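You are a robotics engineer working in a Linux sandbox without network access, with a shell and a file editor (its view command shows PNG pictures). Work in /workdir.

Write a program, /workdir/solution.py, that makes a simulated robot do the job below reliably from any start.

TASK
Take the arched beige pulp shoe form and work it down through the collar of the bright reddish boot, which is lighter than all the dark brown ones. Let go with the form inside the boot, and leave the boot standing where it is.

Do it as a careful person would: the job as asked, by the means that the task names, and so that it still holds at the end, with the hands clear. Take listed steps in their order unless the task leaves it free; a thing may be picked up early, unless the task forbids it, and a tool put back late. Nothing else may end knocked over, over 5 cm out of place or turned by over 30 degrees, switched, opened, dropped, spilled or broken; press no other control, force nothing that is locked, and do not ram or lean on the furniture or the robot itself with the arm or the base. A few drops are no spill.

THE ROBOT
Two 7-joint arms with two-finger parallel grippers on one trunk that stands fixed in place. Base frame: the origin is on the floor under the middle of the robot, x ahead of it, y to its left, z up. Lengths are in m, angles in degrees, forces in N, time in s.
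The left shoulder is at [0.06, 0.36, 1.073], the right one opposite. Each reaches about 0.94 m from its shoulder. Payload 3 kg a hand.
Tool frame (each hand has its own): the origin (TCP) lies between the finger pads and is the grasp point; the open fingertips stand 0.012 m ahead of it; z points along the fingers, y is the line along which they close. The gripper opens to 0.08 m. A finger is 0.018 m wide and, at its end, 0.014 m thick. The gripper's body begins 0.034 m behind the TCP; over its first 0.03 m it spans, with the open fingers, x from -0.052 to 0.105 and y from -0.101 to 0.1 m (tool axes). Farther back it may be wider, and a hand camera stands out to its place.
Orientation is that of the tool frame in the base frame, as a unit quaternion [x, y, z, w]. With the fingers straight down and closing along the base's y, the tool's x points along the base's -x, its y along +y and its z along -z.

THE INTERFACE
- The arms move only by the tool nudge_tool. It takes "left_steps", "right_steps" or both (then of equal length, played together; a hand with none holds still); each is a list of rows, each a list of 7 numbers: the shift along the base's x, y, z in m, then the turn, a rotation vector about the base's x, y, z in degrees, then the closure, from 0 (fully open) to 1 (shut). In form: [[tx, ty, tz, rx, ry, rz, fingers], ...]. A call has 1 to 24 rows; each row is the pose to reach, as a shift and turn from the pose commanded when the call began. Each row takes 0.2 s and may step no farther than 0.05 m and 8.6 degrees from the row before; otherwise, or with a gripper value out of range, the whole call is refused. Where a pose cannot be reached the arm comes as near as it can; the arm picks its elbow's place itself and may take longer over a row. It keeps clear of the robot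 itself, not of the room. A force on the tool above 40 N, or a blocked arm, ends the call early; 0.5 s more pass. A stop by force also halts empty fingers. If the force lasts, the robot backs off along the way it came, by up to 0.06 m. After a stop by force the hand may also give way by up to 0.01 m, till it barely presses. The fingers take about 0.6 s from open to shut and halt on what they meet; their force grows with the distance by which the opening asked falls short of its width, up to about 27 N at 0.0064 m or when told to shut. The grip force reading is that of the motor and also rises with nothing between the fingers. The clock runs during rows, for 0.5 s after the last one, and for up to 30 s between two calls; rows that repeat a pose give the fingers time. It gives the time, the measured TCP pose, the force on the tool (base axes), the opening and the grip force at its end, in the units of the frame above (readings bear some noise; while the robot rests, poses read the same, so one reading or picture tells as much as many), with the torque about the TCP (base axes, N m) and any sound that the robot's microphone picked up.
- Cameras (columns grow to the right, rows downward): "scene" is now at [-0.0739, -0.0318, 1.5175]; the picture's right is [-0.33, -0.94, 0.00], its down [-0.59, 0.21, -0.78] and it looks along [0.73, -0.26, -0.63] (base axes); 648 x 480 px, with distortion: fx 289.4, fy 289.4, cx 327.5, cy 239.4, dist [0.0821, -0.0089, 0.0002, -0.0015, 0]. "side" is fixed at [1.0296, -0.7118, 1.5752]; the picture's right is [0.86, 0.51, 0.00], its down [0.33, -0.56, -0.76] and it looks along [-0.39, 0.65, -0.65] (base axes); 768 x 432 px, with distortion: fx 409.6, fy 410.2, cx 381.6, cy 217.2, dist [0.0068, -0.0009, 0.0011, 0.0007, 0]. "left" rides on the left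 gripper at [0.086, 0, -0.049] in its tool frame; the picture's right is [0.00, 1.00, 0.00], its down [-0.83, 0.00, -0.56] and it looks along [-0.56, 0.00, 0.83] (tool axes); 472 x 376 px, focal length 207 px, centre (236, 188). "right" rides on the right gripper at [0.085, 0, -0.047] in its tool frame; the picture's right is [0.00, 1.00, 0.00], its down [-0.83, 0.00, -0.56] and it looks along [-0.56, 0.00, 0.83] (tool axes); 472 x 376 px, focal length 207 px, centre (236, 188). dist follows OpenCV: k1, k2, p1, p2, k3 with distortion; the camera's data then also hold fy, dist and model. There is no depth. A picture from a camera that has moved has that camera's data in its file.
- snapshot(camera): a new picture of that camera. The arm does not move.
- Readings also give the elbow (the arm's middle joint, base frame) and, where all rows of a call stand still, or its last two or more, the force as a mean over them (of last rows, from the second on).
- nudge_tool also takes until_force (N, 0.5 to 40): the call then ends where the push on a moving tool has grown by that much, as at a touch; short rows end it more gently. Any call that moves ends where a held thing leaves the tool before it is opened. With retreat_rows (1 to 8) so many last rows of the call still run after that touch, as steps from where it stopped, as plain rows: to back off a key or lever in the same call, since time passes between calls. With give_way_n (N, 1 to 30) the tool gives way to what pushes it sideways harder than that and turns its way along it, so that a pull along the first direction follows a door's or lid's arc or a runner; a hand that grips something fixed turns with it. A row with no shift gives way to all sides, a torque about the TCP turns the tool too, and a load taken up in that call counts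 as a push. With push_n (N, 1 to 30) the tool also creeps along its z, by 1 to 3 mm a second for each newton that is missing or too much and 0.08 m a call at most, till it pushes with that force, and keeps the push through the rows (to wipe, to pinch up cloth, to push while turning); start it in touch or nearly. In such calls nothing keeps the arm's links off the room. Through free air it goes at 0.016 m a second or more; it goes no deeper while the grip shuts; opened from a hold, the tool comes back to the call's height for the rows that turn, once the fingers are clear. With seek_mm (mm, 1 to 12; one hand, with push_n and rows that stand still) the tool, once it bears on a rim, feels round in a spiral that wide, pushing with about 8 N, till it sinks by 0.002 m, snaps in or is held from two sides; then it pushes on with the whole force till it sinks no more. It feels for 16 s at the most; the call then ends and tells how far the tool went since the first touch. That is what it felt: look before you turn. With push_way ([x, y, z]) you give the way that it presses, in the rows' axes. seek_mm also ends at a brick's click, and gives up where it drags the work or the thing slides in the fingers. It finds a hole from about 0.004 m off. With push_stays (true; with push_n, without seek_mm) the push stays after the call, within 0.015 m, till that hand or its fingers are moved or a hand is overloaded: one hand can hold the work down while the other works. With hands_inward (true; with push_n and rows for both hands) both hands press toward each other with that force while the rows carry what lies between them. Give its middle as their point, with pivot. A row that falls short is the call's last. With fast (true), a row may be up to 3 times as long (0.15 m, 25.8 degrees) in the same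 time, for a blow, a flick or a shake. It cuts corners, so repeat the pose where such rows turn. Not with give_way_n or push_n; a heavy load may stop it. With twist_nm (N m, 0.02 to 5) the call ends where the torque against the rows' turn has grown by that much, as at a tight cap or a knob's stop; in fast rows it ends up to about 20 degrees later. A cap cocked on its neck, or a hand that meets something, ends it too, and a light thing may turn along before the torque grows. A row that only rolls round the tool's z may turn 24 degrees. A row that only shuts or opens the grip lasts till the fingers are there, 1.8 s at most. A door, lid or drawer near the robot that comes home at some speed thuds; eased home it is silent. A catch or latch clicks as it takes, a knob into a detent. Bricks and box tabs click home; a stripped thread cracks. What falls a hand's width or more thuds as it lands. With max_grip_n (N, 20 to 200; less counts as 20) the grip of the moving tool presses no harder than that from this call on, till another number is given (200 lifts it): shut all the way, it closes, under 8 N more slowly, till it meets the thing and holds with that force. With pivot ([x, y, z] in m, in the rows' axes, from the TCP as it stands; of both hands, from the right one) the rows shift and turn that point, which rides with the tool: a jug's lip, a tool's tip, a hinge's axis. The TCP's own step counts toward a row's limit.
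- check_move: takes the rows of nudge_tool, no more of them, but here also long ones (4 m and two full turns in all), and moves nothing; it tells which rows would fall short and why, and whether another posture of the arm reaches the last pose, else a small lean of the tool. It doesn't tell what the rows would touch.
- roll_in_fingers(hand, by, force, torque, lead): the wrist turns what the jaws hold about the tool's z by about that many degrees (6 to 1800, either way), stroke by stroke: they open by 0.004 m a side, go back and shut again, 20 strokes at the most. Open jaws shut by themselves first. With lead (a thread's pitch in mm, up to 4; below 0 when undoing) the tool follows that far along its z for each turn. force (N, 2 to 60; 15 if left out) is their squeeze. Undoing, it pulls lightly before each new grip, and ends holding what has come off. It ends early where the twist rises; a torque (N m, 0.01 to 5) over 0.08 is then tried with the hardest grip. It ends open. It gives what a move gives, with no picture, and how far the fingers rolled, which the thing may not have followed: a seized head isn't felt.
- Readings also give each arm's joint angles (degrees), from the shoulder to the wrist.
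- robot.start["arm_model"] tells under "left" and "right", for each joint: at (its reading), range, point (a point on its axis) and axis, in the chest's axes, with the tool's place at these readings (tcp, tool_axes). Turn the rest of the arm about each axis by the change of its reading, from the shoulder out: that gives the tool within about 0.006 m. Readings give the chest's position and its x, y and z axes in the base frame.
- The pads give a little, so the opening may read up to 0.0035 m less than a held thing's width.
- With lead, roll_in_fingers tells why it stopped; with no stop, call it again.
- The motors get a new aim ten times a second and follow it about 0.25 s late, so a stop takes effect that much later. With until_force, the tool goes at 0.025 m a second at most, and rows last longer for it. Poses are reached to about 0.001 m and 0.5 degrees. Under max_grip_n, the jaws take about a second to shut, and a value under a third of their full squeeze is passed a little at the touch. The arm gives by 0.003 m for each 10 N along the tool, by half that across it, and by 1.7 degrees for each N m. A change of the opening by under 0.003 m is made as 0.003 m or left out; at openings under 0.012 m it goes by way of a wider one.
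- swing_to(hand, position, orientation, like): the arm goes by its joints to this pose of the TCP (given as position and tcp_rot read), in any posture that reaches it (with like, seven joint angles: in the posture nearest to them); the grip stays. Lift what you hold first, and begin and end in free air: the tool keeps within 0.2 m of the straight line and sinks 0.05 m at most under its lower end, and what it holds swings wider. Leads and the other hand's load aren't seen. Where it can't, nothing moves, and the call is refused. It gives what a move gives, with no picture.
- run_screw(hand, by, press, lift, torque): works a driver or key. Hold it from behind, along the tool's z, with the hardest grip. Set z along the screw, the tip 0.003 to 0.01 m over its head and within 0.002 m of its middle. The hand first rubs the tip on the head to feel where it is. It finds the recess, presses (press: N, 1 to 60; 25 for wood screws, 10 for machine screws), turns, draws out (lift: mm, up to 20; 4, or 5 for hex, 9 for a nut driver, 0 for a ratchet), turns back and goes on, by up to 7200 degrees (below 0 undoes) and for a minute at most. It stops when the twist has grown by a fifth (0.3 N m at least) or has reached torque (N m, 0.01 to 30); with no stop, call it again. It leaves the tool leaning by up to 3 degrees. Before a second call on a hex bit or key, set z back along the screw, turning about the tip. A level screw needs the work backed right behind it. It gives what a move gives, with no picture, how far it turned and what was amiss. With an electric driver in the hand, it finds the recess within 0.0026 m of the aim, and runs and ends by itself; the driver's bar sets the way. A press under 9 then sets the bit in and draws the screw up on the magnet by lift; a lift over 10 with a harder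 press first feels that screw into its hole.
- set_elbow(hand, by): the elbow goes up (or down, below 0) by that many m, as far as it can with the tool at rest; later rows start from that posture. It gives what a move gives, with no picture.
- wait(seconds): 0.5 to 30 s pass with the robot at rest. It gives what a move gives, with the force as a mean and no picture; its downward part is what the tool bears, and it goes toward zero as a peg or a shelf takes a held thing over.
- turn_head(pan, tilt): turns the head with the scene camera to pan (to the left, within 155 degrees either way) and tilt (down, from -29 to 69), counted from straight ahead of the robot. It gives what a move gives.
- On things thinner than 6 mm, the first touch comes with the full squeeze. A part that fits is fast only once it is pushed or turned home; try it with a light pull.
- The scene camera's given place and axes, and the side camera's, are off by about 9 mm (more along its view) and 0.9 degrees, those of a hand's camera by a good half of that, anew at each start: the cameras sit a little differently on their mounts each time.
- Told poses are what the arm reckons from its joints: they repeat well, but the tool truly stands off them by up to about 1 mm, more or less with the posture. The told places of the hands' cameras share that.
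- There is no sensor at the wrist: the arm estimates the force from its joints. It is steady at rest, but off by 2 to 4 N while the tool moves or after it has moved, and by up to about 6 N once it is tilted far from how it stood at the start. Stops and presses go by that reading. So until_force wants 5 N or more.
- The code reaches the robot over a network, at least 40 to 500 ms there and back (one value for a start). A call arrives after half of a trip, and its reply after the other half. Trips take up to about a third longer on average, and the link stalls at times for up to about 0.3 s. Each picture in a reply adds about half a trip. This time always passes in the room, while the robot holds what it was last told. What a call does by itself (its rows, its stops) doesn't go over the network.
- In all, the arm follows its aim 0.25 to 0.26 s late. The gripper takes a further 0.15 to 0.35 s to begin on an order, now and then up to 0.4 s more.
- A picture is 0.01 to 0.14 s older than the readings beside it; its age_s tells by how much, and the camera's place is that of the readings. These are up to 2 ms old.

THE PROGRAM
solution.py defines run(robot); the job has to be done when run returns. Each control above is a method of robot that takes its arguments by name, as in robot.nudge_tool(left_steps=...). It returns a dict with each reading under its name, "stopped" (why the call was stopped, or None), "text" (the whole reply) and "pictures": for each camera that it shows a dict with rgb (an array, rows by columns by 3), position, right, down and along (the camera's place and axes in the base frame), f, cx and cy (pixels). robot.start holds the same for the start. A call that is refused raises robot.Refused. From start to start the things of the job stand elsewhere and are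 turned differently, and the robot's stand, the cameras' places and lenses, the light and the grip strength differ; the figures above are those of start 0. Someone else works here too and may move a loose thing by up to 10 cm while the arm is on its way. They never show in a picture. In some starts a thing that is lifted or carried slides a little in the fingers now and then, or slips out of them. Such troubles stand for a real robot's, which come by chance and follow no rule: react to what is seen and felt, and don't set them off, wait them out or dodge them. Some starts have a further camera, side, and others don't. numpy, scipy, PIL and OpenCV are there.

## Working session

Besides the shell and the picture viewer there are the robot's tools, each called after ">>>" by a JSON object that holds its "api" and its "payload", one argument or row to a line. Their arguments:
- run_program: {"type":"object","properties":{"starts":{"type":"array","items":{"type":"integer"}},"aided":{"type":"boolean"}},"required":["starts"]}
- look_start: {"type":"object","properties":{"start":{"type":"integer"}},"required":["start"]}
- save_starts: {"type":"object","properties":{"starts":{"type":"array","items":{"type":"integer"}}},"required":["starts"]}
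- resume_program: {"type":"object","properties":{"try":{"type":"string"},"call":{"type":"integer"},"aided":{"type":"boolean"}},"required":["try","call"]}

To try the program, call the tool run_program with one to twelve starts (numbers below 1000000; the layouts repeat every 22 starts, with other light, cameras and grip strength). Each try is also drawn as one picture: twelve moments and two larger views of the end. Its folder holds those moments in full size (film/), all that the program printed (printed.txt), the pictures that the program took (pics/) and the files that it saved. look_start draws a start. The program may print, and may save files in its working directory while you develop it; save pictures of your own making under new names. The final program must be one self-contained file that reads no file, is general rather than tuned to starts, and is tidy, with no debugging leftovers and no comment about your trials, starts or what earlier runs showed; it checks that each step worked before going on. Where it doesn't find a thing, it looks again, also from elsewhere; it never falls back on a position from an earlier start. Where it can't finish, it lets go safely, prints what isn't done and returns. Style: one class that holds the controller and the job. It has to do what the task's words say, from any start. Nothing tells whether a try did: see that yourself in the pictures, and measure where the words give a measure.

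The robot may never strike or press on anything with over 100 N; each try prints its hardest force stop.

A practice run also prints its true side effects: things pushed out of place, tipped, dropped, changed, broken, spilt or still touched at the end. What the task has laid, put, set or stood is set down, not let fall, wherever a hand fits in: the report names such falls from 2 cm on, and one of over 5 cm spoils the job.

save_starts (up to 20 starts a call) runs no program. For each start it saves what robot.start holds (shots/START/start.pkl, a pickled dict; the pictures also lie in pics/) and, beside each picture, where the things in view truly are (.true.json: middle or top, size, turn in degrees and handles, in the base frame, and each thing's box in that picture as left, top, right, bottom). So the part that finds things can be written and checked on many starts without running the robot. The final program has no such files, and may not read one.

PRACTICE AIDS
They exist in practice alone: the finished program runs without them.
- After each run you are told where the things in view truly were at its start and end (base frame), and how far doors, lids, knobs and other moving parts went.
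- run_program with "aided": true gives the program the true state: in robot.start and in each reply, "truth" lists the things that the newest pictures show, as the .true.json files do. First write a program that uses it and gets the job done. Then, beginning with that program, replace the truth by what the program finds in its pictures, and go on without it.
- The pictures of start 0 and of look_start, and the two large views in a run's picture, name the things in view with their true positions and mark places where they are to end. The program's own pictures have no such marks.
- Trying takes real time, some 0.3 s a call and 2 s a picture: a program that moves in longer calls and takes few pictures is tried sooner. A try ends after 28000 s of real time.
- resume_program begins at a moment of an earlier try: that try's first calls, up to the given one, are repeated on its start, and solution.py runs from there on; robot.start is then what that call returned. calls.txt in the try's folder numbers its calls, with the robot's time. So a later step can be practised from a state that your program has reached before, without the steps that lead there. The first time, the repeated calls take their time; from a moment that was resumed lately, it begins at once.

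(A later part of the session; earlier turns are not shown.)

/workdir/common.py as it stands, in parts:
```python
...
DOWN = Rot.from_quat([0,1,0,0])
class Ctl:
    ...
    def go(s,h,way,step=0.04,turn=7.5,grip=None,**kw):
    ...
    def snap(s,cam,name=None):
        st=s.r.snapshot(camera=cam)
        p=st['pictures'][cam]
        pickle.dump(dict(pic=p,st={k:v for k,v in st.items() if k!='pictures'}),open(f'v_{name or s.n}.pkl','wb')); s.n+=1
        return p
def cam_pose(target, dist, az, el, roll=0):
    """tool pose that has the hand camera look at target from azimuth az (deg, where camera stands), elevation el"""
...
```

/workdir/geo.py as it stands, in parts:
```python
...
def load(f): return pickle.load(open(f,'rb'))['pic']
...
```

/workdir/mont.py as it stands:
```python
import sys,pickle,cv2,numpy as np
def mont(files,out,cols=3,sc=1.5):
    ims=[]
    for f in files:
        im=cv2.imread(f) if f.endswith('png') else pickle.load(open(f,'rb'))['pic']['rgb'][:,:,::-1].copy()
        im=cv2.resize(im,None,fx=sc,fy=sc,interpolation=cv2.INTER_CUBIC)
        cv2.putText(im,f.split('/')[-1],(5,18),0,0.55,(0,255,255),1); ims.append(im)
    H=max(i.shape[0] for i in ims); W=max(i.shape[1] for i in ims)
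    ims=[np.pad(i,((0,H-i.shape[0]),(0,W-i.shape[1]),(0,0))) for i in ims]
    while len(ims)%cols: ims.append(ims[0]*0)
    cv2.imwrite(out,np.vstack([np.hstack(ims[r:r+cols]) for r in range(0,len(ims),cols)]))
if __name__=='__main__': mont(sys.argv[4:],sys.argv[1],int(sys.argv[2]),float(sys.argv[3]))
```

View /workdir/pics/a.png

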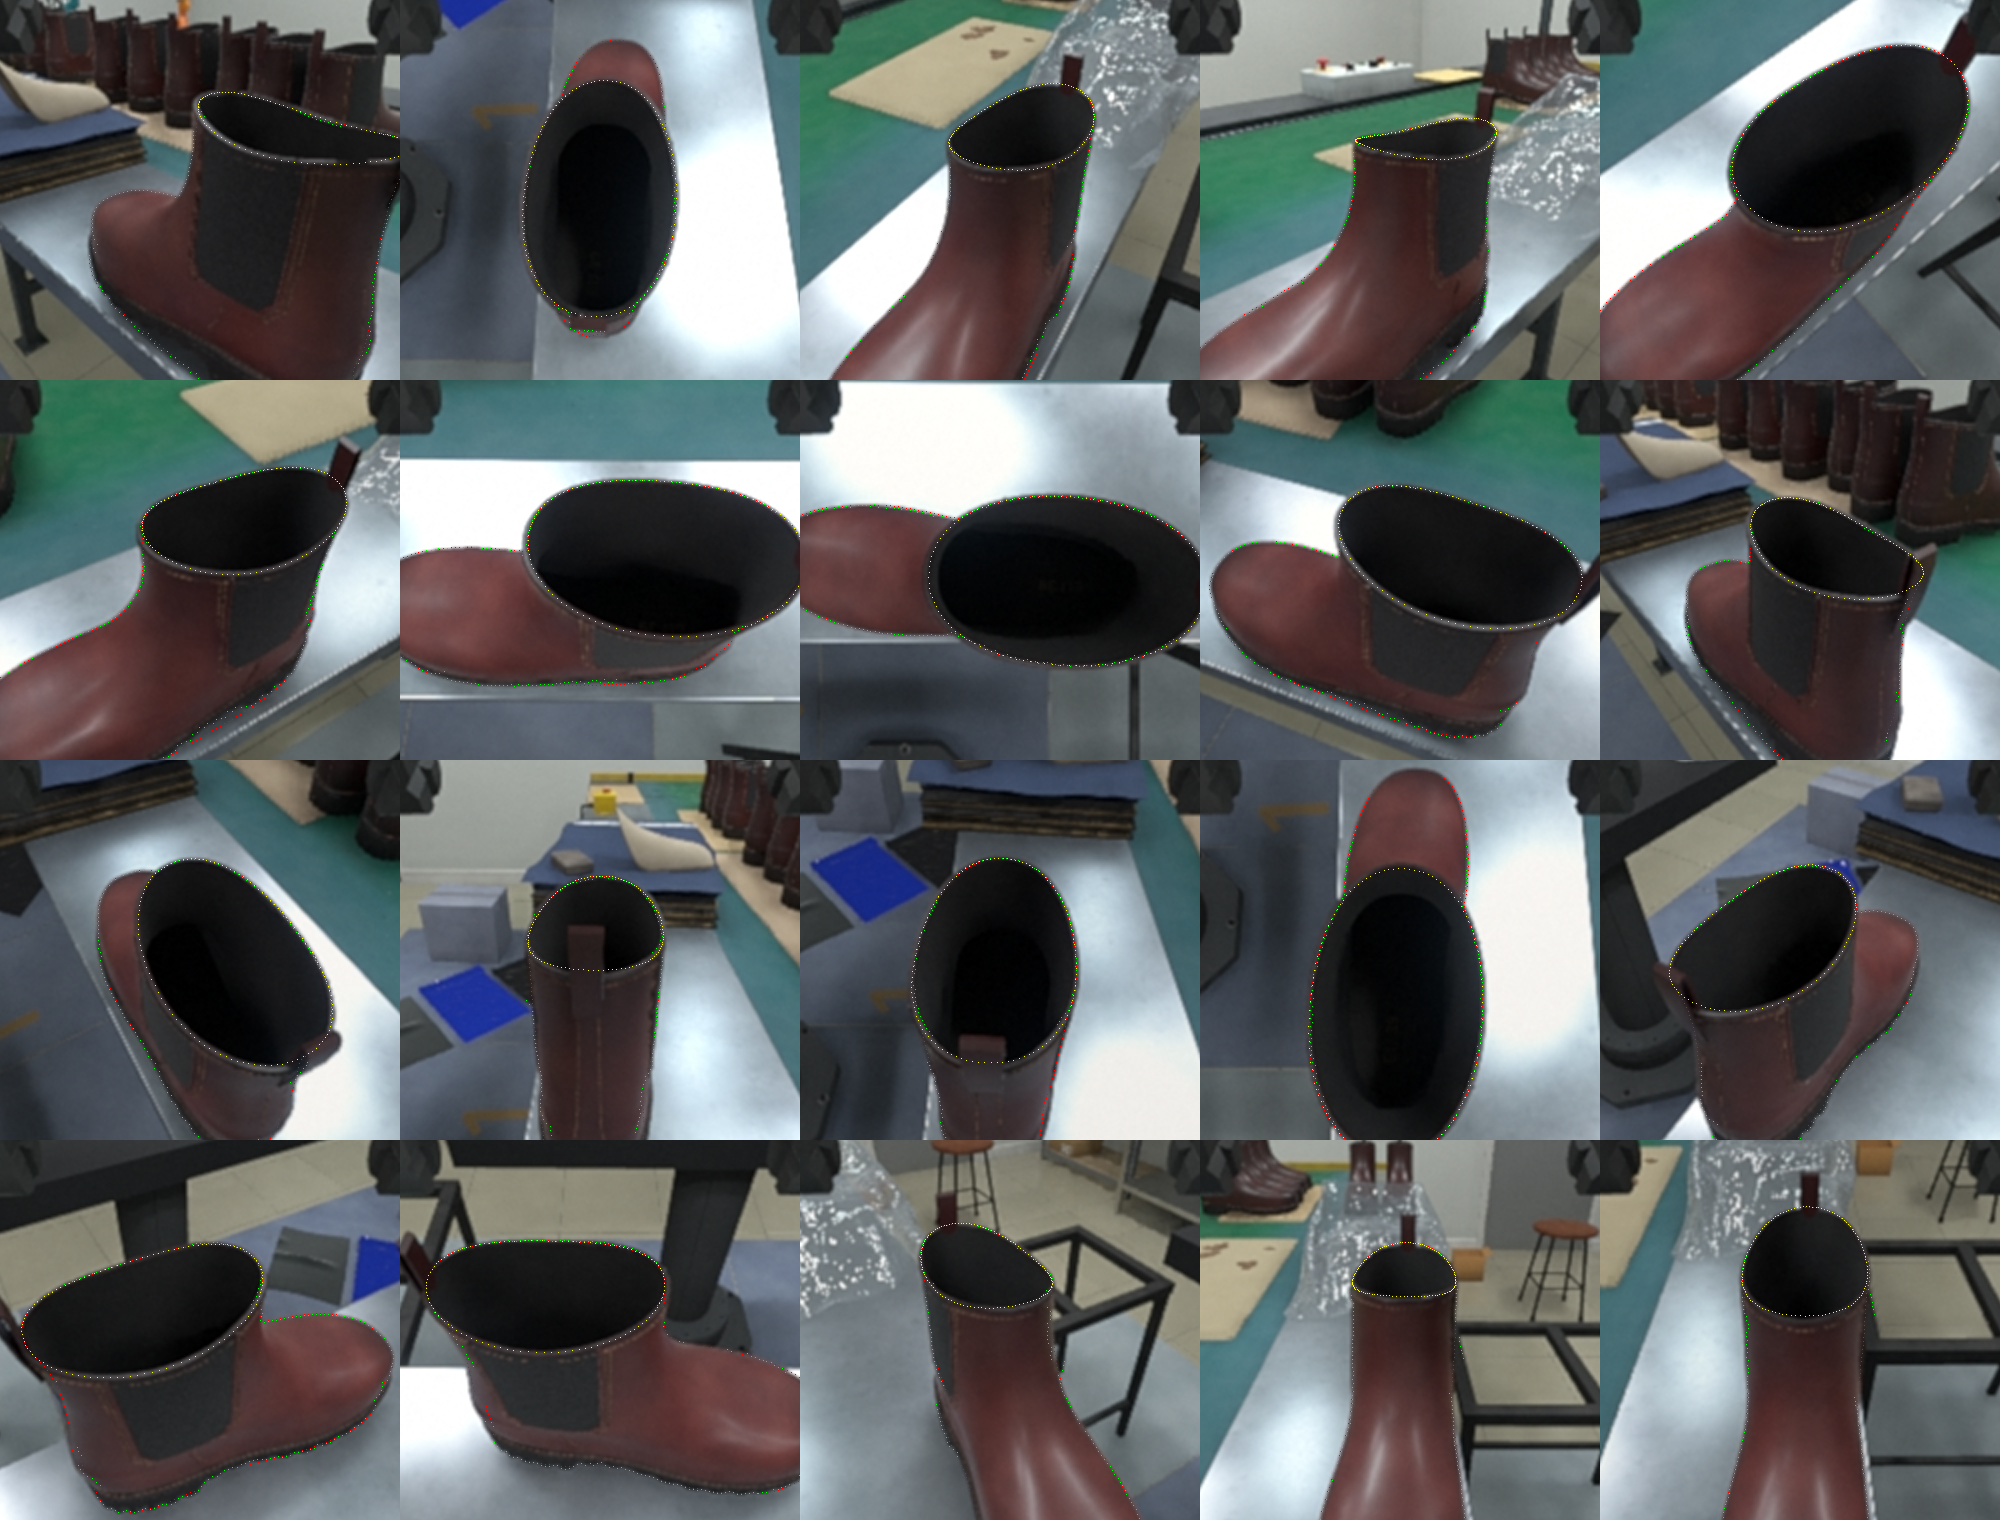

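```bash
cd /workdir; cat > clear.py <<'EOF'
import numpy as np
from scipy.spatial import cKDTree
from scipy.ndimage import zoom, map_coordinates
import os
B=np.load('boot_model.npz')['S']*1000; F=np.load('form_model.npz')['S']*1000
B[...,1]-=1.7
if not os.path.exists('sdf.npy'):
    Bd=zoom(B,(4,3,1),order=1)
    N=np.cross(np.gradient(Bd,axis=1),np.gradient(Bd,axis=0)); N/=np.linalg.norm(N,axis=2)[...,None]+1e-9
    P=Bd.reshape(-1,3); N=N.reshape(-1,3); T=cKDTree(P)
    g=np.stack(np.meshgrid(np.arange(-170,150,2.),np.arange(-60,61,2.),np.arange(0,220,2.),indexing='ij'),-1)
    d,i=T.query(g.reshape(-1,3)); s=-((g.reshape(-1,3)-P[i])*N[i]).sum(1)
    top=i>=len(P)-Bd.shape[1]
    sd=np.where(top&(g.reshape(-1,3)[:,2]>P[i,2]),np.where(s>0,d,g.reshape(-1,3)[:,2]-P[i,2]),np.sign(s)*d)
    np.save('sdf.npy',sd.reshape(g.shape[:3]))
SD=np.load('sdf.npy')
def sdf(X): return map_coordinates(SD,((X-[-170,-60,0])/2).reshape(-1,3).T,order=1,mode='nearest').reshape(X.shape[:-1])-2.3
GP=np.array([-70.,0,83.5])
FP=F[::2,::2].reshape(-1,3)
def placed(ph,x,z,pts=FP):
    c,s=np.cos(np.radians(ph)),np.sin(np.radians(ph)); d=pts-GP
    return np.stack([x+c*d[:,0]+s*d[:,2],d[:,1],z-s*d[:,0]+c*d[:,2]],1)
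if __name__=='__main__':
    print('z   '+''.join(f'{p:>22}' for p in range(10,75,10)))
    for z in range(340,139,-10):
        row=f'{z} '
        for ph in range(10,75,10):
            xs=np.arange(-190,10,2); c=np.array([sdf(placed(ph,x,z)).min() for x in xs]); k=c.argmax(); ok=xs[c>0]
            toe=placed(ph,0,z)[:,2].min()
            row+=f' |{min(c[k],9.9):4.1f}@{xs[k]:4d} '+(f'{ok.min():4d}:{ok.max():4d}' if len(ok) else ' '*9)+('*' if toe<26 else ' ')
        print(row)
EOF
time python3 clear.py
```

```text
z                       10                    20                    30                    40                    50                    60                    70
340  | 9.9@-186 -190:   8  | 9.9@-170 -190:   8  | 9.9@-158 -190:   8  | 9.9@-134 -190:   8  | 9.9@-106 -190: -52  | 9.9@ -78 -130: -32  | 9.9@ -50 -102:  -2 
330  | 9.9@-186 -190:   8  | 9.9@-186 -190:   8  | 9.9@-158 -190:   8  | 9.9@-130 -190: -80  | 9.9@-104 -146: -64  | 9.9@ -74 -112: -38  | 9.9@ -48  -86: -10 
320  | 9.9@-186 -190:   8  | 9.9@-178 -190:   8  | 9.9@-154 -190: -54  | 9.9@-128 -168: -92  | 7.9@ -96 -130: -66  | 7.3@ -70 -102: -40  | 7.6@ -46  -78: -12 
310  | 9.9@-186 -190:   0  | 9.9@-178 -190:  -6  | 9.9@-150 -190:-114  | 7.2@-122 -152: -92  | 6.2@ -88 -120: -64  | 6.2@ -64  -94: -38  | 6.2@ -40  -70: -14 
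300  | 9.9@-188 -190: -10  | 9.9@-174 -190: -92  | 7.4@-144 -176:-116  | 5.5@-110 -136: -90  | 5.0@ -82 -108: -64  | 5.0@ -58  -86: -38  | 5.5@ -38  -64: -12 
290  | 9.9@-186 -190: -22  | 9.5@-168 -190:-138  | 5.5@-128 -152:-114  | 4.4@ -98 -120: -88  | 4.3@ -74  -96: -62  | 4.4@ -52  -78: -36  | 4.6@ -32  -60: -12 
280  | 9.9@-180 -190:-102  | 5.7@-152 -176:-138  | 3.0@-118 -130:-114  | 2.8@ -92 -104: -86  | 3.4@ -66  -84: -60  | 3.7@ -46  -68: -34  | 4.1@ -28  -52: -10 
270  | 6.7@-170 -190:-156  | 0.8@-138 -140:-136  |-0.2@-110            | 0.5@ -86  -88: -84  | 2.0@ -60  -72: -58  | 2.9@ -38  -60: -32  | 3.4@ -24  -46:  -8 
260  |-1.9@-152            |-6.4@-124            |-4.8@-102            |-1.7@ -78            | 0.4@ -56  -58: -54  | 2.1@ -32  -50: -30  | 2.6@ -18  -40:  -8 
250  |-9.6@-142            |-9.5@-118            |-5.1@ -98            |-1.8@ -76            | 0.0@ -50  -50: -50  | 0.7@ -28  -36: -26  | 1.9@ -14  -32:  -6 
240  |-13.3@-134            |-10.6@-114            |-6.3@ -94            |-2.5@ -70            |-0.1@ -46            | 1.0@ -24  -36: -24  | 0.6@ -10  -20:  -4 
230  |-14.0@-132            |-9.6@-112            |-5.3@ -90            |-1.4@ -66            | 0.5@ -42  -46: -42  | 0.6@ -22  -30: -20  | 1.1@  -8  -22:  -4 
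220  |-14.4@-128            |-8.3@-108            |-3.9@ -86            | 0.0@ -60  -60: -60  | 1.3@ -38  -46: -36  | 1.0@ -22  -34: -16  | 0.6@  -8  -20:  -4 
210  |-13.5@-126            |-6.8@-104            |-1.9@ -80            | 1.2@ -54  -60: -54  | 1.9@ -32  -46: -30  | 1.5@ -22  -34: -14  | 1.1@ -14  -22:  -6 
200  |-12.1@-122            |-4.9@-100            | 0.1@ -74  -74: -74  | 2.0@ -48  -60: -46  | 2.2@ -28  -46: -24  | 1.9@ -20  -34: -14  | 1.4@ -14  -24:  -8 
190  |-10.1@-116            |-2.1@ -94            | 1.5@ -66  -74: -64  | 2.2@ -44  -60: -36  | 2.2@ -28  -48: -20  | 2.2@ -20  -36: -14* | 1.7@ -14  -24: -10*
180  |-7.4@-112            | 0.3@ -86  -86: -86  | 2.0@ -58  -74: -52  | 2.1@ -40  -60: -30  | 2.2@ -28  -46: -18* | 1.6@ -20  -30: -16* | 0.5@ -14  -16: -14*
170  |-4.1@-106            | 1.2@ -74  -86: -72  | 1.1@ -42  -64: -40  | 1.3@ -26  -44: -22* | 1.2@ -20  -30: -18* | 0.2@ -18  -18: -18* |-1.5@ -16          *
160  |-1.4@ -96            |-0.4@ -56            | 0.4@ -30  -34: -30* | 0.1@ -18  -18: -18* |-0.5@ -16          * |-1.6@ -16          * |-3.4@ -16          *
150  |-1.7@ -80            | 0.2@ -40  -42: -40  | 0.5@ -22  -28: -20* | 0.2@ -16  -16: -16* |-1.6@ -14          * |-3.3@ -14          * |-4.4@ -14          *
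140  |-0.8@ -58            | 1.2@ -26  -38: -24* | 0.9@ -16  -24: -14* |-0.4@ -14          * |-1.6@ -12          * |-4.3@ -12          * |-5.6@ -12          *
real	0m18.243s
user	0m17.908s
sys	0m0.116s
```

```bash
cd /workdir; cat > kin.py <<'EOF'
import numpy as np
from scipy.spatial.transform import Rotation as Rot
def rodr(a,t):
    K=np.array([[0,-a[2],a[1]],[a[2],0,-a[0]],[-a[1],a[0],0]]); return np.eye(3)+np.sin(t)*K+(1-np.cos(t))*K@K
class Arm:
    def __init__(s,m,chest):
        s.at=np.radians(m['at']); s.lo,s.hi=np.radians(m['range']).T
        s.pt=np.array(m['point'])+chest; s.ax=np.array(m['axis']); s.ax/=np.linalg.norm(s.ax,axis=1)[:,None]
        s.tcp=np.array(m['tcp'])+chest; s.R0=Rot.from_matrix(np.array(m['tool_axes']).T).as_matrix()
    def fk(s,q):
        R=np.eye(3); t=np.zeros(3); P=[];A=[]
        for p,a,d in zip(s.pt,s.ax,q-s.at):
            P.append(R@p+t); A.append(R@a); M=rodr(a,d); t=t+R@(p-M@p); R=R@M
        x=R@s.tcp+t; A=np.array(A); P=np.array(P)
        return x,R@s.R0,np.vstack([np.cross(A,x-P).T,A.T]),P
    def ik(s,p,R,q,it=60,margin=np.radians(4)):
        q=q.copy(); W=np.r_[1,1,1,.3,.3,.3]
        for k in range(it):
            x,M,J,_=s.fk(q); e=np.r_[p-x,Rot.from_matrix(R@M.T).as_rotvec()]*W
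            if np.linalg.norm(e)<3e-4: break
            J=J*W[:,None]; free=np.ones(7)
            for _ in range(3):
                Jf=J*free; dq=Jf.T@np.linalg.solve(Jf@Jf.T+1e-4*np.eye(6),e)
                dq*=min(1,.3/(np.abs(dq).max()+1e-9))
                bad=((q+dq<s.lo+margin)&(dq<0)&(q<=s.lo+margin+1e-6))|((q+dq>s.hi-margin)&(dq>0)&(q>=s.hi-margin-1e-6))
                if not bad.any(): break
                free[bad]=0
            q=np.clip(q+dq,s.lo+margin,s.hi-margin)
        return q,np.linalg.norm(e)
def Rz(a): return Rot.from_euler('z',a,degrees=True).as_matrix()
def Ry(a): return Rot.from_euler('y',a,degrees=True).as_matrix()
def pinch(side,roll):
    z=np.array([1,0,-1])/2**.5; x=np.array([0,side,0.]); y=np.cross(z,x)
    return np.column_stack([x,y,z])@Ry(roll)
GP=np.array([-.0705,0,.0835])
EOF
cat > feas.py <<'EOF'
from kin import *
import pickle,json
np.set_printoptions(linewidth=200,suppress=True,precision=0)
for i in range(22):
    s=pickle.load(open(f'shots/{i}/start.pkl','rb')); A=Arm(s['arm_model']['right'],s['chest position'])
    T={t['name']:t for t in json.load(open(f'shots/{i}/pics/000_side.true.json'))['things']}
    f=np.array(T['pulp shoe form']['centre']); f[2]=.815; b=np.array(T['reddish left boot']['centre']); b[2]=.76; yaw=T['reddish left boot']['yaw']
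    out=f'{i:2d} {f[0]:.2f},{f[1]:.2f} {yaw:5.0f} '
    def best(p,R):
        r=[A.ik(p,R,np.radians([q1,30,0,70,0,70,q7])) for q1 in (20,) for q7 in (-150,-50,60)]
        return min(r,key=lambda t:round(t[1],3))
    for side in (-1,1):
        out+=' || '
        for roll in (-15,0,15):
            G=pinch(side,roll*side)
            q,e=best(f+Rz(-2)@GP,Rz(-2)@G)
            es=[best(b+Rz(yaw)@np.array([x,0,z]),Rz(yaw)@Ry(ph)@G) for x,z,ph in [(-.07,.32,60),(-.04,.26,58),(-.045,.19,40),(-.052,.182,33)]]
            out+=f'[{e*1e3:2.0f} q7={np.degrees(q[6]):4.0f}|'+' '.join(f'{t[1]*1e3:2.0f}' for t in es)+f' q7={np.degrees(es[2][0][6]):4.0f}]'
    print(out)
EOF
time python3 feas.py
cat common.py kin.py > solution.py
cat >> solution.py <<'EOF'
def tr(c,name='pulp shoe form'):
    return [{k:v for k,v in t.items() if k not in('box','size')} for t in c.r.snapshot(camera='side')['truth'] if t['name'] in (name,'reddish left boot')]
def run(robot):
    c=Ctl(robot); h='right'
    T={t['name']:t for t in robot.start['truth']}
    f=np.array(T['pulp shoe form']['centre']); f[2]=.815; b=np.array(T['reddish left boot']['centre']); b[2]=.76; yaw=T['reddish left boot']['yaw']
    b+=Rz(yaw)@[0,.0015,0]
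    c.go('left',[((0.45,0.5,1.25),DOWN)])
    G=pinch(-1,0); R=Rz(-1.7)@G; p=f+Rz(-1.7)@GP+[0,.0015,0]; Rr=Rot.from_matrix(R)
    p0,r0=c.cmd[h]
    print(robot.check_move(right_steps=[[*(p-R[:,2]*.06-p0),*np.degrees((Rr*r0.inv()).as_rotvec()),0],[*(p+[.2,0,0]-p0),*np.degrees((Rr*r0.inv()).as_rotvec()),0]]))
    c.go(h,[(p-R[:,2]*.06+[0,0,.05],Rr),(p-R[:,2]*.05,Rr)],grip=.55); c.snap(h,'a_pre')
    c.go(h,[(p,Rr)],step=.01); c.snap(h,'b_at')
    c.go(h,[(p,Rr)]*5,grip=1); c.snap(h,'c_shut'); print(c.st['text']); print(tr(c))
    c.go(h,[(p+[0,0,.03],Rr)],step=.01); c.go(h,[(p+[-.03,-.03,.2],Rr)]); c.snap(h,'d_up'); print(tr(c))
    def at(x,z,ph): return b+Rz(yaw)@np.array([x,0,z])/1e3,Rot.from_matrix(Rz(yaw)@Ry(ph)@G)
    c.go(h,[at(-76,370,60)]); c.snap(h,'e_over'); print(tr(c))
    p,R=cam_pose(b+Rz(yaw)@[-.06,0,.17],0.33,90,25); print(c.go('left',[(p,R)]))
    for k,w in enumerate([(-76,340,60),(-64,310,60),(-46,280,60),(-35,260,59),(-31,245,58),(-30,230,57),(-34,212,52),(-42,198,44),(-52,186,35)]):
        ok=c.go(h,[at(*w)],step=.005,turn=3,until_force=8); print(w,ok,c.st['right_ft_force'],c.st['right_finger_gap'],tr(c)); c.snap(h,f'f{k}'); c.snap('left',f'g{k}')
        if not ok: break
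    c.go(h,[c.cmd[h]]*4,grip=.75); print(tr(c)); c.snap(h,'h_open'); c.snap('left','h_openl')
    p,R=c.cmd[h]; c.go(h,[(p+[0,0,.1],R)],step=.01); print(tr(c)); c.snap(h,'i_up')
    c.go(h,[cam_pose(b+Rz(yaw)@[-.06,0,.17],0.18,180,85)]); c.snap(h,'j_look')
EOF
```

```text
 0 0.81,0.09   129  || [ 0 q7= -22| 0  0  0  0 q7=-205][ 0 q7= -36| 0  0  0  0 q7=-205][ 0 q7= -66|22  0 24 52 q7=-205] || [ 0 q7=-186| 0  0  0  0 q7= -53][ 0 q7=-184| 0  0  0  0 q7= -44][ 0 q7=-185|15  0 17 33 q7= -36]
 1 0.76,0.19    87  || [ 0 q7= -17| 0  0  0  0 q7=-169][ 0 q7= -24| 0  0  0  0 q7=-172][ 0 q7= -47| 0  0  0  0 q7=-173] || [ 0 q7=-187| 0  0  0  0 q7=   3][ 0 q7=-182| 0  0  0  0 q7=   1][ 0 q7=-180| 0  0  0  0 q7=  -1]
 2 0.86,0.14    16  || [13 q7= -29| 0  0  0  0 q7= -81][ 0 q7= -36| 0  0  0  0 q7= -92][ 0 q7= -57| 0  0  0  0 q7=-104] || [16 q7=-205| 0  0  0  0 q7=  94][ 0 q7=-198| 0  0  0  0 q7=  83][ 0 q7=-203| 0  0  0  0 q7=  72]
 3 0.81,0.14  -124  || [ 0 q7= -22|22  0 32 52 q7=  45][ 0 q7= -32| 0  0  0 16 q7=  42][ 0 q7= -57| 0  0  0  0 q7=  47] || [ 0 q7=-190|24  0 32 53 q7=-135][ 0 q7=-187| 0  0  0 16 q7=-135][ 0 q7=-189| 0  0  0  0 q7=-129]
 4 0.86,0.19     3  || [44 q7= -28| 8 12  0  0 q7= -78][15 q7= -33| 2  7  0  0 q7= -88][ 0 q7= -49| 0  0  0  0 q7= -99] || [46 q7=-205| 8 12  0  0 q7=  97][41 q7= 115| 2  7  0  0 q7=  87][ 0 q7=-205| 0  0  0  0 q7=  77]
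 5 0.76,0.14   117  || [ 0 q7= -16| 0  0  0  0 q7=-201][ 0 q7= -27| 0  0  0  0 q7=-195][ 0 q7= -55| 0  0  0  0 q7=-192] || [ 0 q7=-182| 0  0  0  0 q7= -30][ 0 q7=-178| 0  0  0  0 q7= -23][ 0 q7=-174| 0  0  0  0 q7= -21]
 6 0.81,0.14   -49  || [ 0 q7= -22|22 16  0  0 q7= -27][ 0 q7= -32| 0  0  0  0 q7= -31][ 0 q7= -57| 0  0  0  0 q7= -39] || [ 0 q7=-190|24 20  0  0 q7=-200][ 0 q7=-187| 0  0  0  0 q7=-201][ 0 q7=-189| 0  0  0  0 q7=-205]
 7 0.76,0.14   151  || [ 0 q7= -16| 0  0  0  0 q7=-205][ 0 q7= -27| 0  0  0  0 q7=-205][ 0 q7= -55| 0  0  0  0 q7=-205] || [ 0 q7=-182| 0  0  0  0 q7= -73][ 0 q7=-178| 0  0  0  0 q7= -63][ 0 q7=-174| 0  0  0  0 q7= -57]
 8 0.86,0.14   -33  || [12 q7= -29|63 60  7  0 q7= -36][ 0 q7= -36|21 20  0  0 q7= -42][ 0 q7= -58| 0  0  0  0 q7= -52] || [16 q7=-205|80 55  7  0 q7=-205][ 0 q7=-198|31 19  0  0 q7=-205][ 0 q7=-203| 0  0  0  0 q7=-205]
 9 0.81,0.09    44  || [ 0 q7= -22| 0  0  0  0 q7=-121][ 0 q7= -36| 0  0  0  0 q7=-137][ 0 q7= -66| 0  0  0  0 q7=-145] || [ 0 q7=-186| 0  0  0  0 q7=  54][ 0 q7=-184| 0  0  0  0 q7=  40][ 0 q7=-185| 0  0  0  0 q7=  32]
10 0.86,0.14   151  || [13 q7= -29| 0  0  0  0 q7= 110][ 0 q7= -36| 0  0  0 14 q7= 115][ 0 q7= -58| 0  0 19 46 q7= 114] || [16 q7=-205| 0  0  0  0 q7= -71][ 0 q7=-198| 0  0  0  9 q7= -63][ 0 q7=-203| 0  0 14 36 q7= -57]
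11 0.81,0.09   145  || [ 0 q7= -22| 0  0  0  0 q7=-205][ 0 q7= -36| 0  0  0  0 q7=-205][ 0 q7= -66| 0  0  0  0 q7=-205] || [ 0 q7=-186| 0  0  0  0 q7= -67][ 0 q7=-184| 0  0  0  0 q7= -57][ 0 q7=-185| 0  0  0  0 q7= -52]
12 0.76,0.09   114  || [ 0 q7= -15| 0  0  0  0 q7=-205][ 0 q7= -30| 0  0  0  0 q7=-205][ 0 q7= -64| 0  0  0  0 q7=-202] || [ 0 q7=-178| 0  0  0  0 q7= -42][ 0 q7=-174| 0  0  0  0 q7= -33][ 0 q7=-168| 0  0  0  0 q7= -29]
13 0.76,0.19   158  || [ 0 q7= -17| 0  0  0  0 q7= 105][ 0 q7= -24| 0  0  0  0 q7= 114][ 0 q7= -47| 0  0  0  0 q7= 115] || [ 0 q7=-187| 0  0  0  0 q7= -77][ 0 q7=-182| 0  0  0  0 q7= -68][ 0 q7=-180| 0  0  0  0 q7= -62]
14 0.81,0.14  -173  || [ 0 q7= -22| 0  0  0  0 q7=  79][ 0 q7= -32| 0  0  0  0 q7=  86][ 0 q7= -57| 0  0  0  0 q7=  92] || [ 0 q7=-190| 0  0  0  0 q7= -98][ 0 q7=-187| 0  0  0  0 q7= -91][ 0 q7=-189| 0  0  0  0 q7= -84]
15 0.81,0.14   -60  || [ 0 q7= -22| 0  0  0  0 q7= -13][ 0 q7= -32| 0  0  0  0 q7= -14][ 0 q7= -57| 0  0  0  0 q7= -18] || [ 0 q7=-190| 0  0  0  0 q7=-185][ 0 q7=-187| 0  0  0  0 q7=-185][ 0 q7=-188| 0  0  0  0 q7=-186]
16 0.86,0.14   -92  || [13 q7= -28|27 12 14 17 q7=  10][ 0 q7= -36| 0  0  0  0 q7=   3][ 0 q7= -57| 0  0  0  0 q7=   2] || [16 q7=-205|27 12 12 15 q7=-170][ 0 q7=-198| 0  0  0  0 q7=-168][ 0 q7=-203| 0  0  0  0 q7=-165]
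17 0.81,0.19    19  || [12 q7= -26| 0  0  0  0 q7= -81][ 0 q7= -29| 0  0  0  0 q7= -96][ 0 q7= -49| 0  0  0  0 q7=-111] || [13 q7=-204| 0  0  0  0 q7=  94][ 0 q7=-192| 0  0  0  0 q7=  79][ 0 q7=-193| 0  0  0  0 q7=  66]
18 0.81,0.14    64  || [ 0 q7= -22| 0  0  0  0 q7=-145][ 0 q7= -32| 0  0  0  0 q7=-154][ 0 q7= -57| 0  0  0  0 q7=-157] || [ 0 q7=-190| 0  0  0  0 q7=  29][ 0 q7=-187| 0  0  0  0 q7=  22][ 0 q7=-189| 0  0  0  0 q7=  19]
19 0.76,0.19   -18  || [ 0 q7= -17| 0  0  0  0 q7= -48][ 0 q7= -24| 0  0  0  0 q7= -59][ 0 q7= -47| 0  0  0  0 q7= -78] || [ 0 q7=-187| 0  0  0  0 q7=-205][ 0 q7=-182| 0  0  0  0 q7=-205][ 0 q7=-180| 0  0  0  0 q7=-205]
20 0.81,0.14    97  || [ 0 q7= -22| 0  0  0  0 q7=-193][ 0 q7= -32| 0  0  0  0 q7=-189][ 0 q7= -57| 0  0  0  0 q7=-187] || [ 0 q7=-190| 0  0  0  0 q7= -22][ 0 q7=-187| 0  0  0  0 q7= -17][ 0 q7=-188| 0  0  0  0 q7= -15]
21 0.76,0.09  -131  || [ 0 q7= -15| 0  0  0 15 q7=  51][ 0 q7= -30| 0  0  0  0 q7=  53][ 0 q7= -64| 0  0  0  0 q7=  60] || [ 0 q7=-178| 0  0  0 16 q7=-127][ 0 q7=-174| 0  0  0  0 q7=-124][ 0 q7=-168| 0  0  0  0 q7=-116]
real	0m10.697s
user	0m10.109s
sys	0m0.212s
```

>>> {"api": "run_program", "payload": {
  "starts": [1],
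  "aided": true
}}

```text
start 1: the program ran to its end; ended at 49 s after 63 calls; force stops 0; side effects: none; picture: runs/006_start1/film.png
truly, at the start (base frame, m): pulp shoe form middle [0.762, 0.186, 0.864], turned -2.0 degrees; reddish left boot middle [0.659, -0.206, 0.859], turned 87.0 degrees; crepe rubber block middle [0.609, 0.171, 0.827], turned -66.0 degrees; wrapping sheet middle [0.71, 0.283, 0.816], its own corners [[0.578, 0.51, 0.818], [0.536, 0.105, 0.817], [0.834, 0.064, 0.818], [0.877, 0.469, 0.816]], 100% lying open
truly, at the end (base frame, m): pulp shoe form middle [0.657, -0.229, 0.856], turned 87.0 degrees; reddish left boot middle [0.66, -0.207, 0.859], turned 87.0 degrees; crepe rubber block middle [0.609, 0.171, 0.827], turned -66.0 degrees; wrapping sheet middle [0.71, 0.283, 0.816], its own corners [[0.578, 0.51, 0.818], [0.536, 0.105, 0.817], [0.834, 0.064, 0.818], [0.877, 0.469, 0.816]], 100% lying open
 -0.206, 0.859], 'yaw': 87.0, 'tilt': 0, 'foot_top_z': [0.76, 0.957]}]
(-46, 280, 60) True [0.5, -0.4, -1.1] 0.0024 [{'name': 'pulp shoe form', 'centre': [0.656, -0.248, 0.962], 'yaw': 87.0, 'tilt': 58, 'foot_top_z': [0.869, 1.054]}, {'name': 'reddish left boot', 'centre': [0.659, -0.206, 0.859], 'yaw': 87.0, 'tilt': 0, 'foot_top_z': [0.76, 0.957]}]
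(-35, 260, 59) True [-0.4, -0.3, -0.4] 0.0024 [{'name': 'pulp shoe form', 'centre': [0.657, -0.236, 0.942], 'yaw': 88.0, 'tilt': 57, 'foot_top_z': [0.85, 1.035]}, {'name': 'reddish left boot', 'centre': [0.659, -0.206, 0.859], 'yaw': 87.0, 'tilt': 0, 'foot_top_z': [0.76, 0.957]}]
(-31, 245, 58) True [-1.0, -0.4, -1.2] 0.0024 [{'name': 'pulp shoe form', 'centre': [0.658, -0.23, 0.927], 'yaw': 88.0, 'tilt': 56, 'foot_top_z': [0.835, 1.02]}, {'name': 'reddish left boot', 'centre': [0.659, -0.206, 0.859], 'yaw': 87.0, 'tilt': 0, 'foot_top_z': [0.76, 0.957]}]
(-30, 230, 57) True [0.1, -0.3, -0.1] 0.0024 [{'name': 'pulp shoe form', 'centre': [0.658, -0.228, 0.913], 'yaw': 87.0, 'tilt': 55, 'foot_top_z': [0.82, 1.005]}, {'name': 'reddish left boot', 'centre': [0.659, -0.206, 0.859], 'yaw': 87.0, 'tilt': 0, 'foot_top_z': [0.76, 0.957]}]
(-34, 212, 52) True [1.1, 0.1, -1.1] 0.0024 [{'name': 'pulp shoe form', 'centre': [0.658, -0.225, 0.896], 'yaw': 88.0, 'tilt': 50, 'foot_top_z': [0.804, 0.987]}, {'name': 'reddish left boot', 'centre': [0.659, -0.207, 0.859], 'yaw': 87.0, 'tilt': 0, 'foot_top_z': [0.76, 0.957]}]
(-42, 198, 44) True [0.7, 0.7, -0.6] 0.0024 [{'name': 'pulp shoe form', 'centre': [0.659, -0.223, 0.884], 'yaw': 87.0, 'tilt': 42, 'foot_top_z': [0.795, 0.973]}, {'name': 'reddish left boot', 'centre': [0.66, -0.207, 0.859], 'yaw': 87.0, 'tilt': 0, 'foot_top_z': [0.76, 0.957]}]
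(-52, 186, 35) True [-1.3, 1.9, 0.3] 0.0024 [{'name': 'pulp shoe form', 'centre': [0.658, -0.221, 0.878], 'yaw': 87.0, 'tilt': 33, 'foot_top_z': [0.793, 0.962]}, {'name': 'reddish left boot', 'centre': [0.66, -0.207, 0.859], 'yaw': 87.0, 'tilt': 0, 'foot_top_z': [0.76, 0.957]}]
[{'name': 'pulp shoe form', 'centre': [0.658, -0.224, 0.86], 'yaw': 87.0, 'tilt': 31, 'foot_top_z': [0.777, 0.943]}, {'name': 'reddish left boot', 'centre': [0.66, -0.207, 0.859], 'yaw': 87.0, 'tilt': 0, 'foot_top_z': [0.76, 0.957]}]
[{'name': 'pulp shoe form', 'centre': [0.657, -0.229, 0.856], 'yaw': 87.0, 'tilt': 26, 'foot_top_z': [0.777, 0.936]}, {'name': 'reddish left boot', 'centre': [0.66, -0.207, 0.859], 'yaw': 87.0, 'tilt': 0, 'foot_top_z': [0.76, 0.957]}]
```

```bash
cd /workdir; cut -c1-900 runs/006_start1/printed.txt | head -32; d=runs/006_start1; python3 mont.py pics/a.png 4 1.0 $d/v_[a-e]_* $d/v_f1.pkl $d/v_f4.pkl $d/v_f8.pkl $d/v_g1.pkl $d/v_g4.pkl $d/v_g8.pkl $d/v_h_openl.pkl $d/v_h_open.pkl $d/v_i* $d/v_j*
```

```text
{'stopped': None, 'text': 'right hand would fall short: row 2 (row 2: the arm is stretched; short by 0.12 m and 0.0 degrees; no clear posture reaches the last pose from here)', 'right hand would fall short': 'row 2 (row 2: the arm is stretched; short by 0.12 m and 0.0 degrees; no clear posture reaches the last pose from here)', 'truth': [{'name': 'pulp shoe form', 'centre': [0.762, 0.186, 0.864], 'size': [0.155, 0.069, 0.1], 'yaw': -2.0, 'tilt': 3, 'foot_top_z': [0.81, 0.919]}, {'name': 'reddish left boot', 'centre': [0.659, -0.206, 0.859], 'size': [0.269, 0.103, 0.197], 'yaw': 87.0, 'tilt': 0, 'foot_top_z': [0.76, 0.957]}], 'pictures': {}}
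clock: 9.5
left_position: [0.4501, 0.5001, 1.2497]
left_tcp_rot: [0.0, 1.0, 0.0, 0.0]
left_ft_force: [-1.0, -0.3, 0.8]
left_mean force: [-1.0, -0.27, 0.75]
left_moment: [0.04, 0.08, 0.14]
left_finger_gap: 0.08
left_gripper_force: 0.0
left_joint angles: [-2.7, -26.3, -13.1, 118.2, -5.7, 87.5, -14.2]
left_elbow: [-0.009, 0.375, 1.3922]
right_position: [0.6915, 0.1902, 0.8985]
right_tcp_rot: [-0.642, 0.663, -0.276, 0.267]
right_ft_force: [0.0, 0.8, 0.8]
right_mean force: [-0.06, 0.8, 0.3]
right_moment: [-0.04, -0.23, 0.07]
right_finger_gap: 0.0026
right_gripper_force: 43.2
right_joint angles: [37.0, 55.3, 11.6, 68.6, -69.0, 41.3, 1.5]
right_elbow: [0.2941, -0.1629, 1.1861]
right joints allow a turn about the tool's z of: [120.0, -210.0]
chest position: [0.0, 0.0, 1.0733]
chest axes: [[1.0, 0.0, 0.0], [0.0, 1.0, 0.0], [0.0, 0.0, 1.0]]
head pan, tilt: [5.8, 51.3]
[{'name': 'pulp shoe form', 'centre': [0.761, 0.186, 0.864], 'yaw': -2.0, 'tilt': 3, 'foot_top_z': [0.81, 0.918]}, {'name': 'reddish left boot', 'centre': [0.659, -0.206, 0.859], 'yaw': 87.0, 'tilt': 0, 'foot_top_z': [0.76, 0.957]}]
[{'name': 'pulp shoe form', 'centre': [0.73, 0.155, 1.063], 'yaw': -2.0, 'tilt': 2, 'foot_top_z': [1.01, 1.115]}, {'name': 'reddish left boot', 'centre': [0.659, -0.206, 0.859], 'yaw': 87.0, 'tilt': 0, 'foot_top_z': [0.76, 0.957]}]
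[{'name': 'pulp shoe form', 'centre': [0.655, -0.279, 1.052], 'yaw': 87.0, 'tilt': 58, 'foot_top_z': [0.96, 1.145]}, {'name': 'reddish left boot', 'centre': [0.659, -0.206, 0.859], 'yaw': 87.0, 'tilt': 0, 'foot_top_z': [0.76, 0.957]}]
True
(-76, 340, 60) True [0.2, 1.5, -0.8] 0.0024 [{'name': 'pulp shoe form', 'centre': [0.655, -0.278, 1.022], 'yaw': 87.0, 'tilt': 58, 'foot_top_z': [0.93, 1.115]}, {'name': 'reddish left boot', 'centre': [0.659, -0.206, 0.859], 'yaw': 87.0, 'tilt': 0, 'foot_top_z': [0.76, 0.957]}]
(-64, 310, 60) True [0.2, 0.6, -0.8] 0.0024 [{'name': 'pulp shoe form', 'centre': [0.656, -0.266, 0.992], 'yaw': 87.0, 'tilt': 58, 'foot_top_z': [0.9, 1.085]}, {'name': 'reddish left boot', 'centre': [0.659, -0.206, 0.859], 'yaw': 87.0, 'tilt': 0, 'foot_top_z': [0.76, 0.957]}]
(-46, 280, 60) True [0.5, -0.4, -1.1] 0.0024 [{'name': 'pulp shoe form', 'centre': [0.656, -0.248, 0.962], 'yaw': 87.0, 'tilt': 58, 'foot_top_z': [0.869, 1.054]}, {'name': 'reddish left boot', 'centre': [0.659, -0.206, 0.859], 'yaw': 87.0, 'tilt': 0, 'foot_top_z': [0.76, 0.957]}]
(-35, 260, 59) True [-0.4, -0.3, -0.4] 0.0024 [{'name': 'pulp shoe form', 'centre': [0.657, -0.236, 0.942], 'yaw': 88.0, 'tilt': 57, 'foot_top_z': [0.85, 1.035]}, {'name': 'reddish left boot', 'centre': [0.659, -0.206, 0.859], 'yaw': 87.0, 'tilt': 0, 'foot_top_z': [0.76, 0.957]}]
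```

View /workdir/pics/a.png

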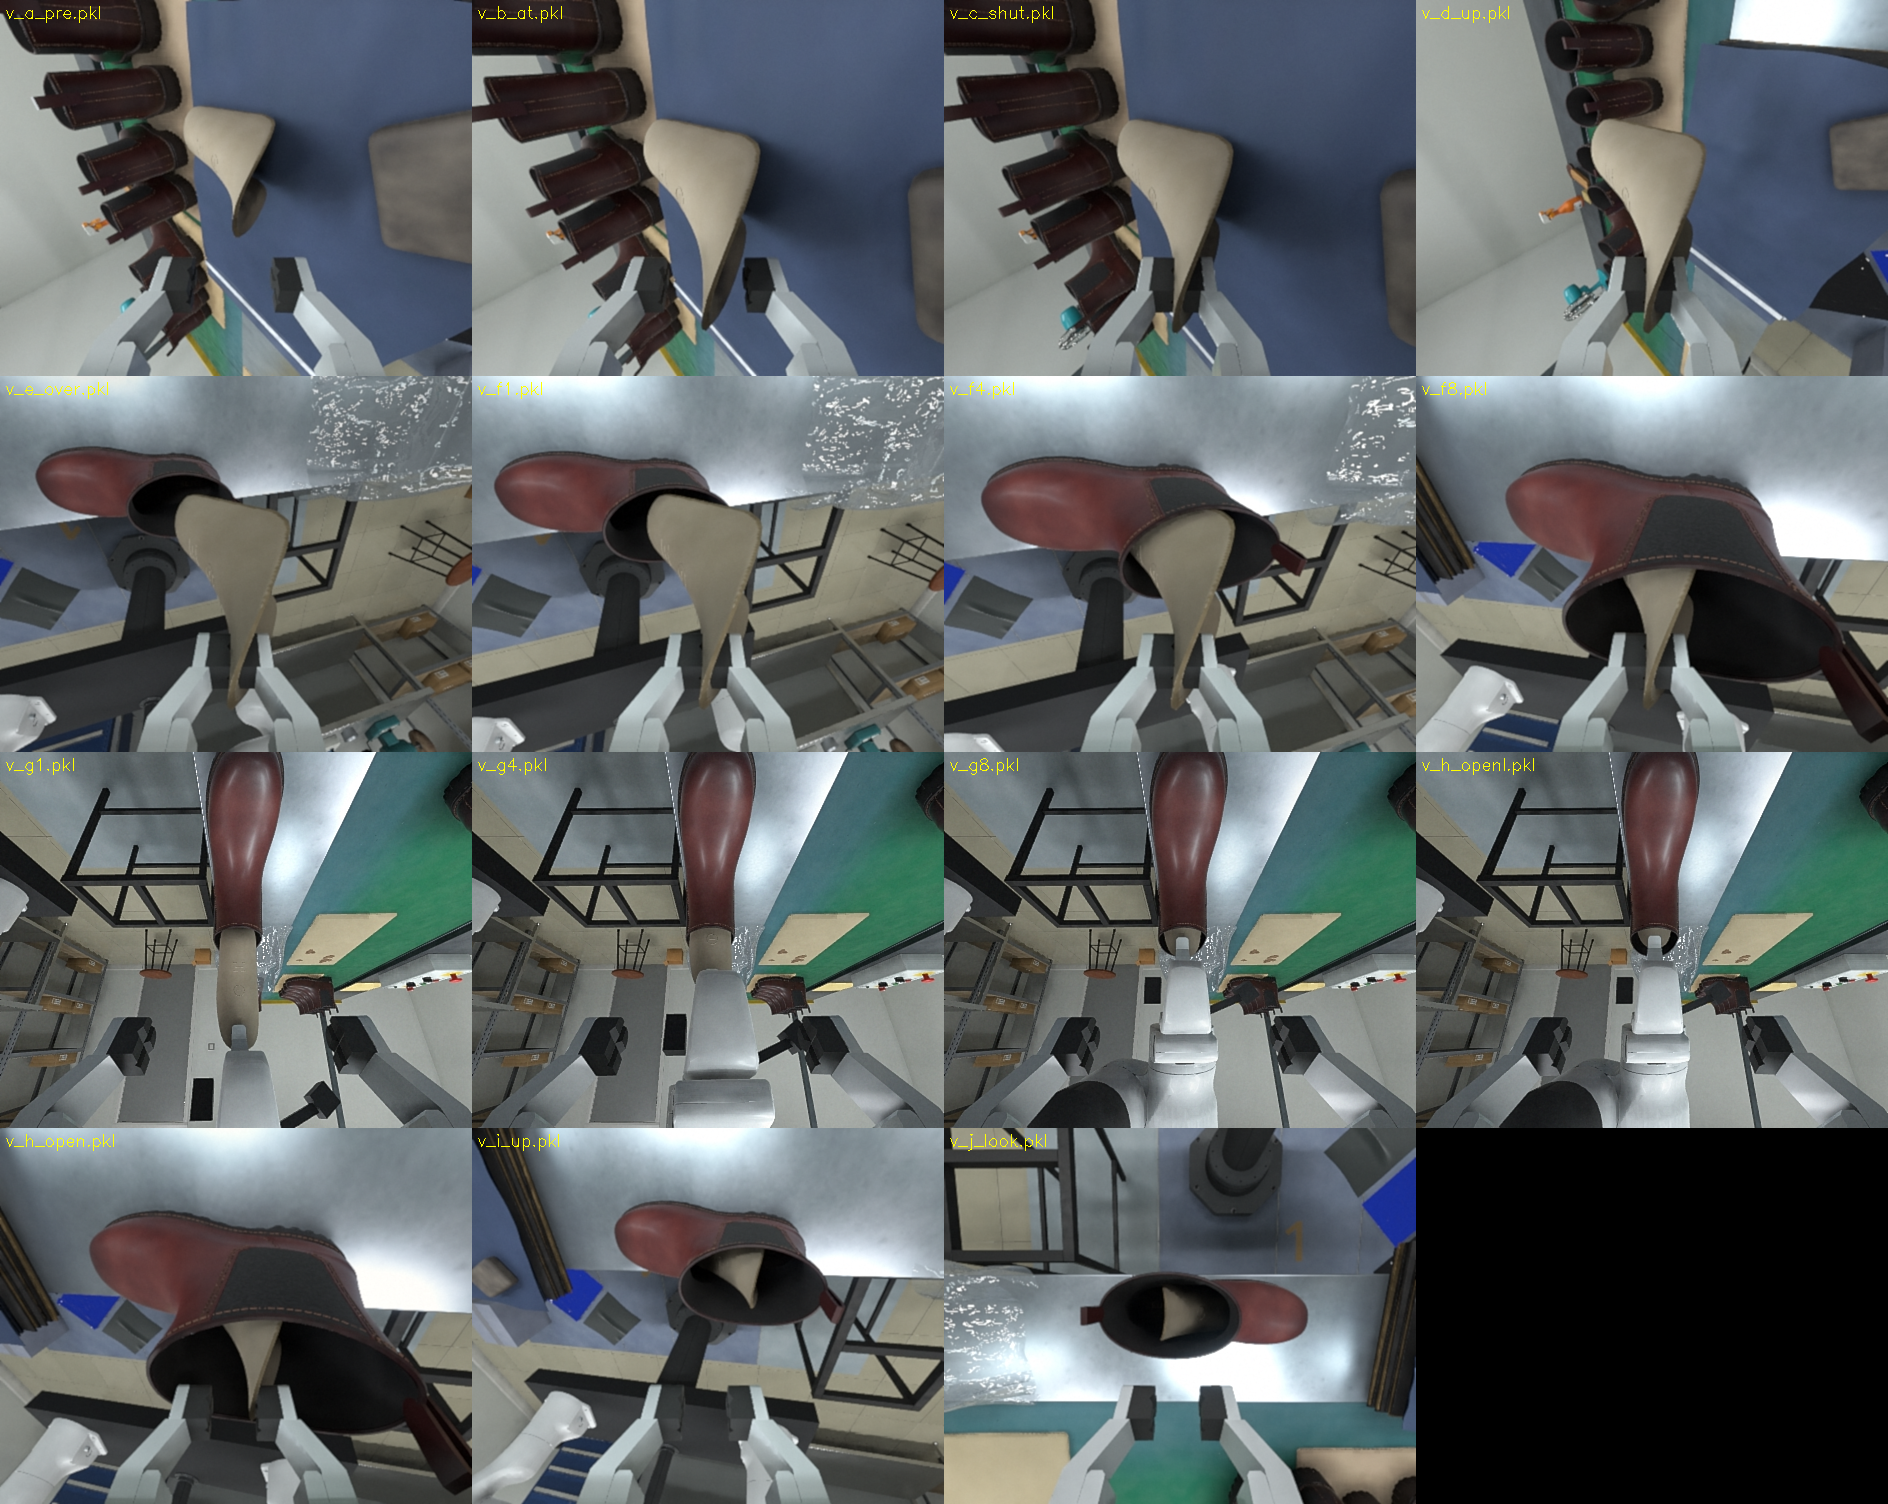

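```bash
cd /workdir; sed -n 44,63p runs/006_start1/calls.txt | cut -c1-80
cat common.py kin.py > solution.py
cat >> solution.py <<'EOF'
def tr(c,b,yaw):
    T={t['name']:t for t in c.r.snapshot(camera='side')['truth']}
    f=T.get('pulp shoe form'); B=T['reddish left boot']
    return (None if f is None else ((Rz(-yaw)@(np.array(f['centre'])-b)*1e3).round(),f['tilt'],f['yaw'],f['foot_top_z'])),B['centre'],B['yaw'],B['tilt']
def run(robot):
    c=Ctl(robot); h='right'
    b=np.array([0.659,-0.206,.76]); yaw=87
    b+=Rz(yaw)@[0,.0015,0]
    G=pinch(-1,0)
    def at(x,z,ph): return b+Rz(yaw)@np.array([x,0,z])/1e3,Rot.from_matrix(Rz(yaw)@Ry(ph)@G)
    for k,w in enumerate([(-42,188,40),(-42,180,36),(-40,175,34),(-38,171,33),(-36,168,32),(-34,165,31)]):
        ok=c.go(h,[at(*w)],step=.005,turn=3,until_force=6); print(w,ok,c.st['right_ft_force'],c.st['right_moment'],c.st['right_finger_gap'],tr(c,b,yaw)); c.snap(h,f'f{k}')
        if not ok: break
    c.go(h,[c.cmd[h]]*4,grip=.8); print(tr(c,b,yaw)); c.snap(h,'h_open')
    p,R=c.cmd[h]; c.go(h,[(p+[0,0,.1],R)],step=.01); print(tr(c,b,yaw)); c.snap(h,'i_up')
    c.go(h,[cam_pose(b+Rz(yaw)@[-.06,0,.17],0.18,180,85)]); c.snap(h,'j_look')
EOF
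```

```text
44 34.3 s snapshot
45 34.4 s snapshot
46 35.8 s nudge_tool
47 35.8 s snapshot
48 35.9 s snapshot
49 36.0 s snapshot
50 37.4 s nudge_tool
51 37.5 s snapshot
52 37.6 s snapshot
53 37.7 s snapshot
54 39.5 s nudge_tool
55 39.5 s snapshot
56 39.6 s snapshot
57 39.8 s snapshot
58 42.5 s nudge_tool
59 42.6 s snapshot
60 42.7 s snapshot
61 47.3 s nudge_tool
62 48.7 s nudge_tool
63 48.7 s snapshot
```

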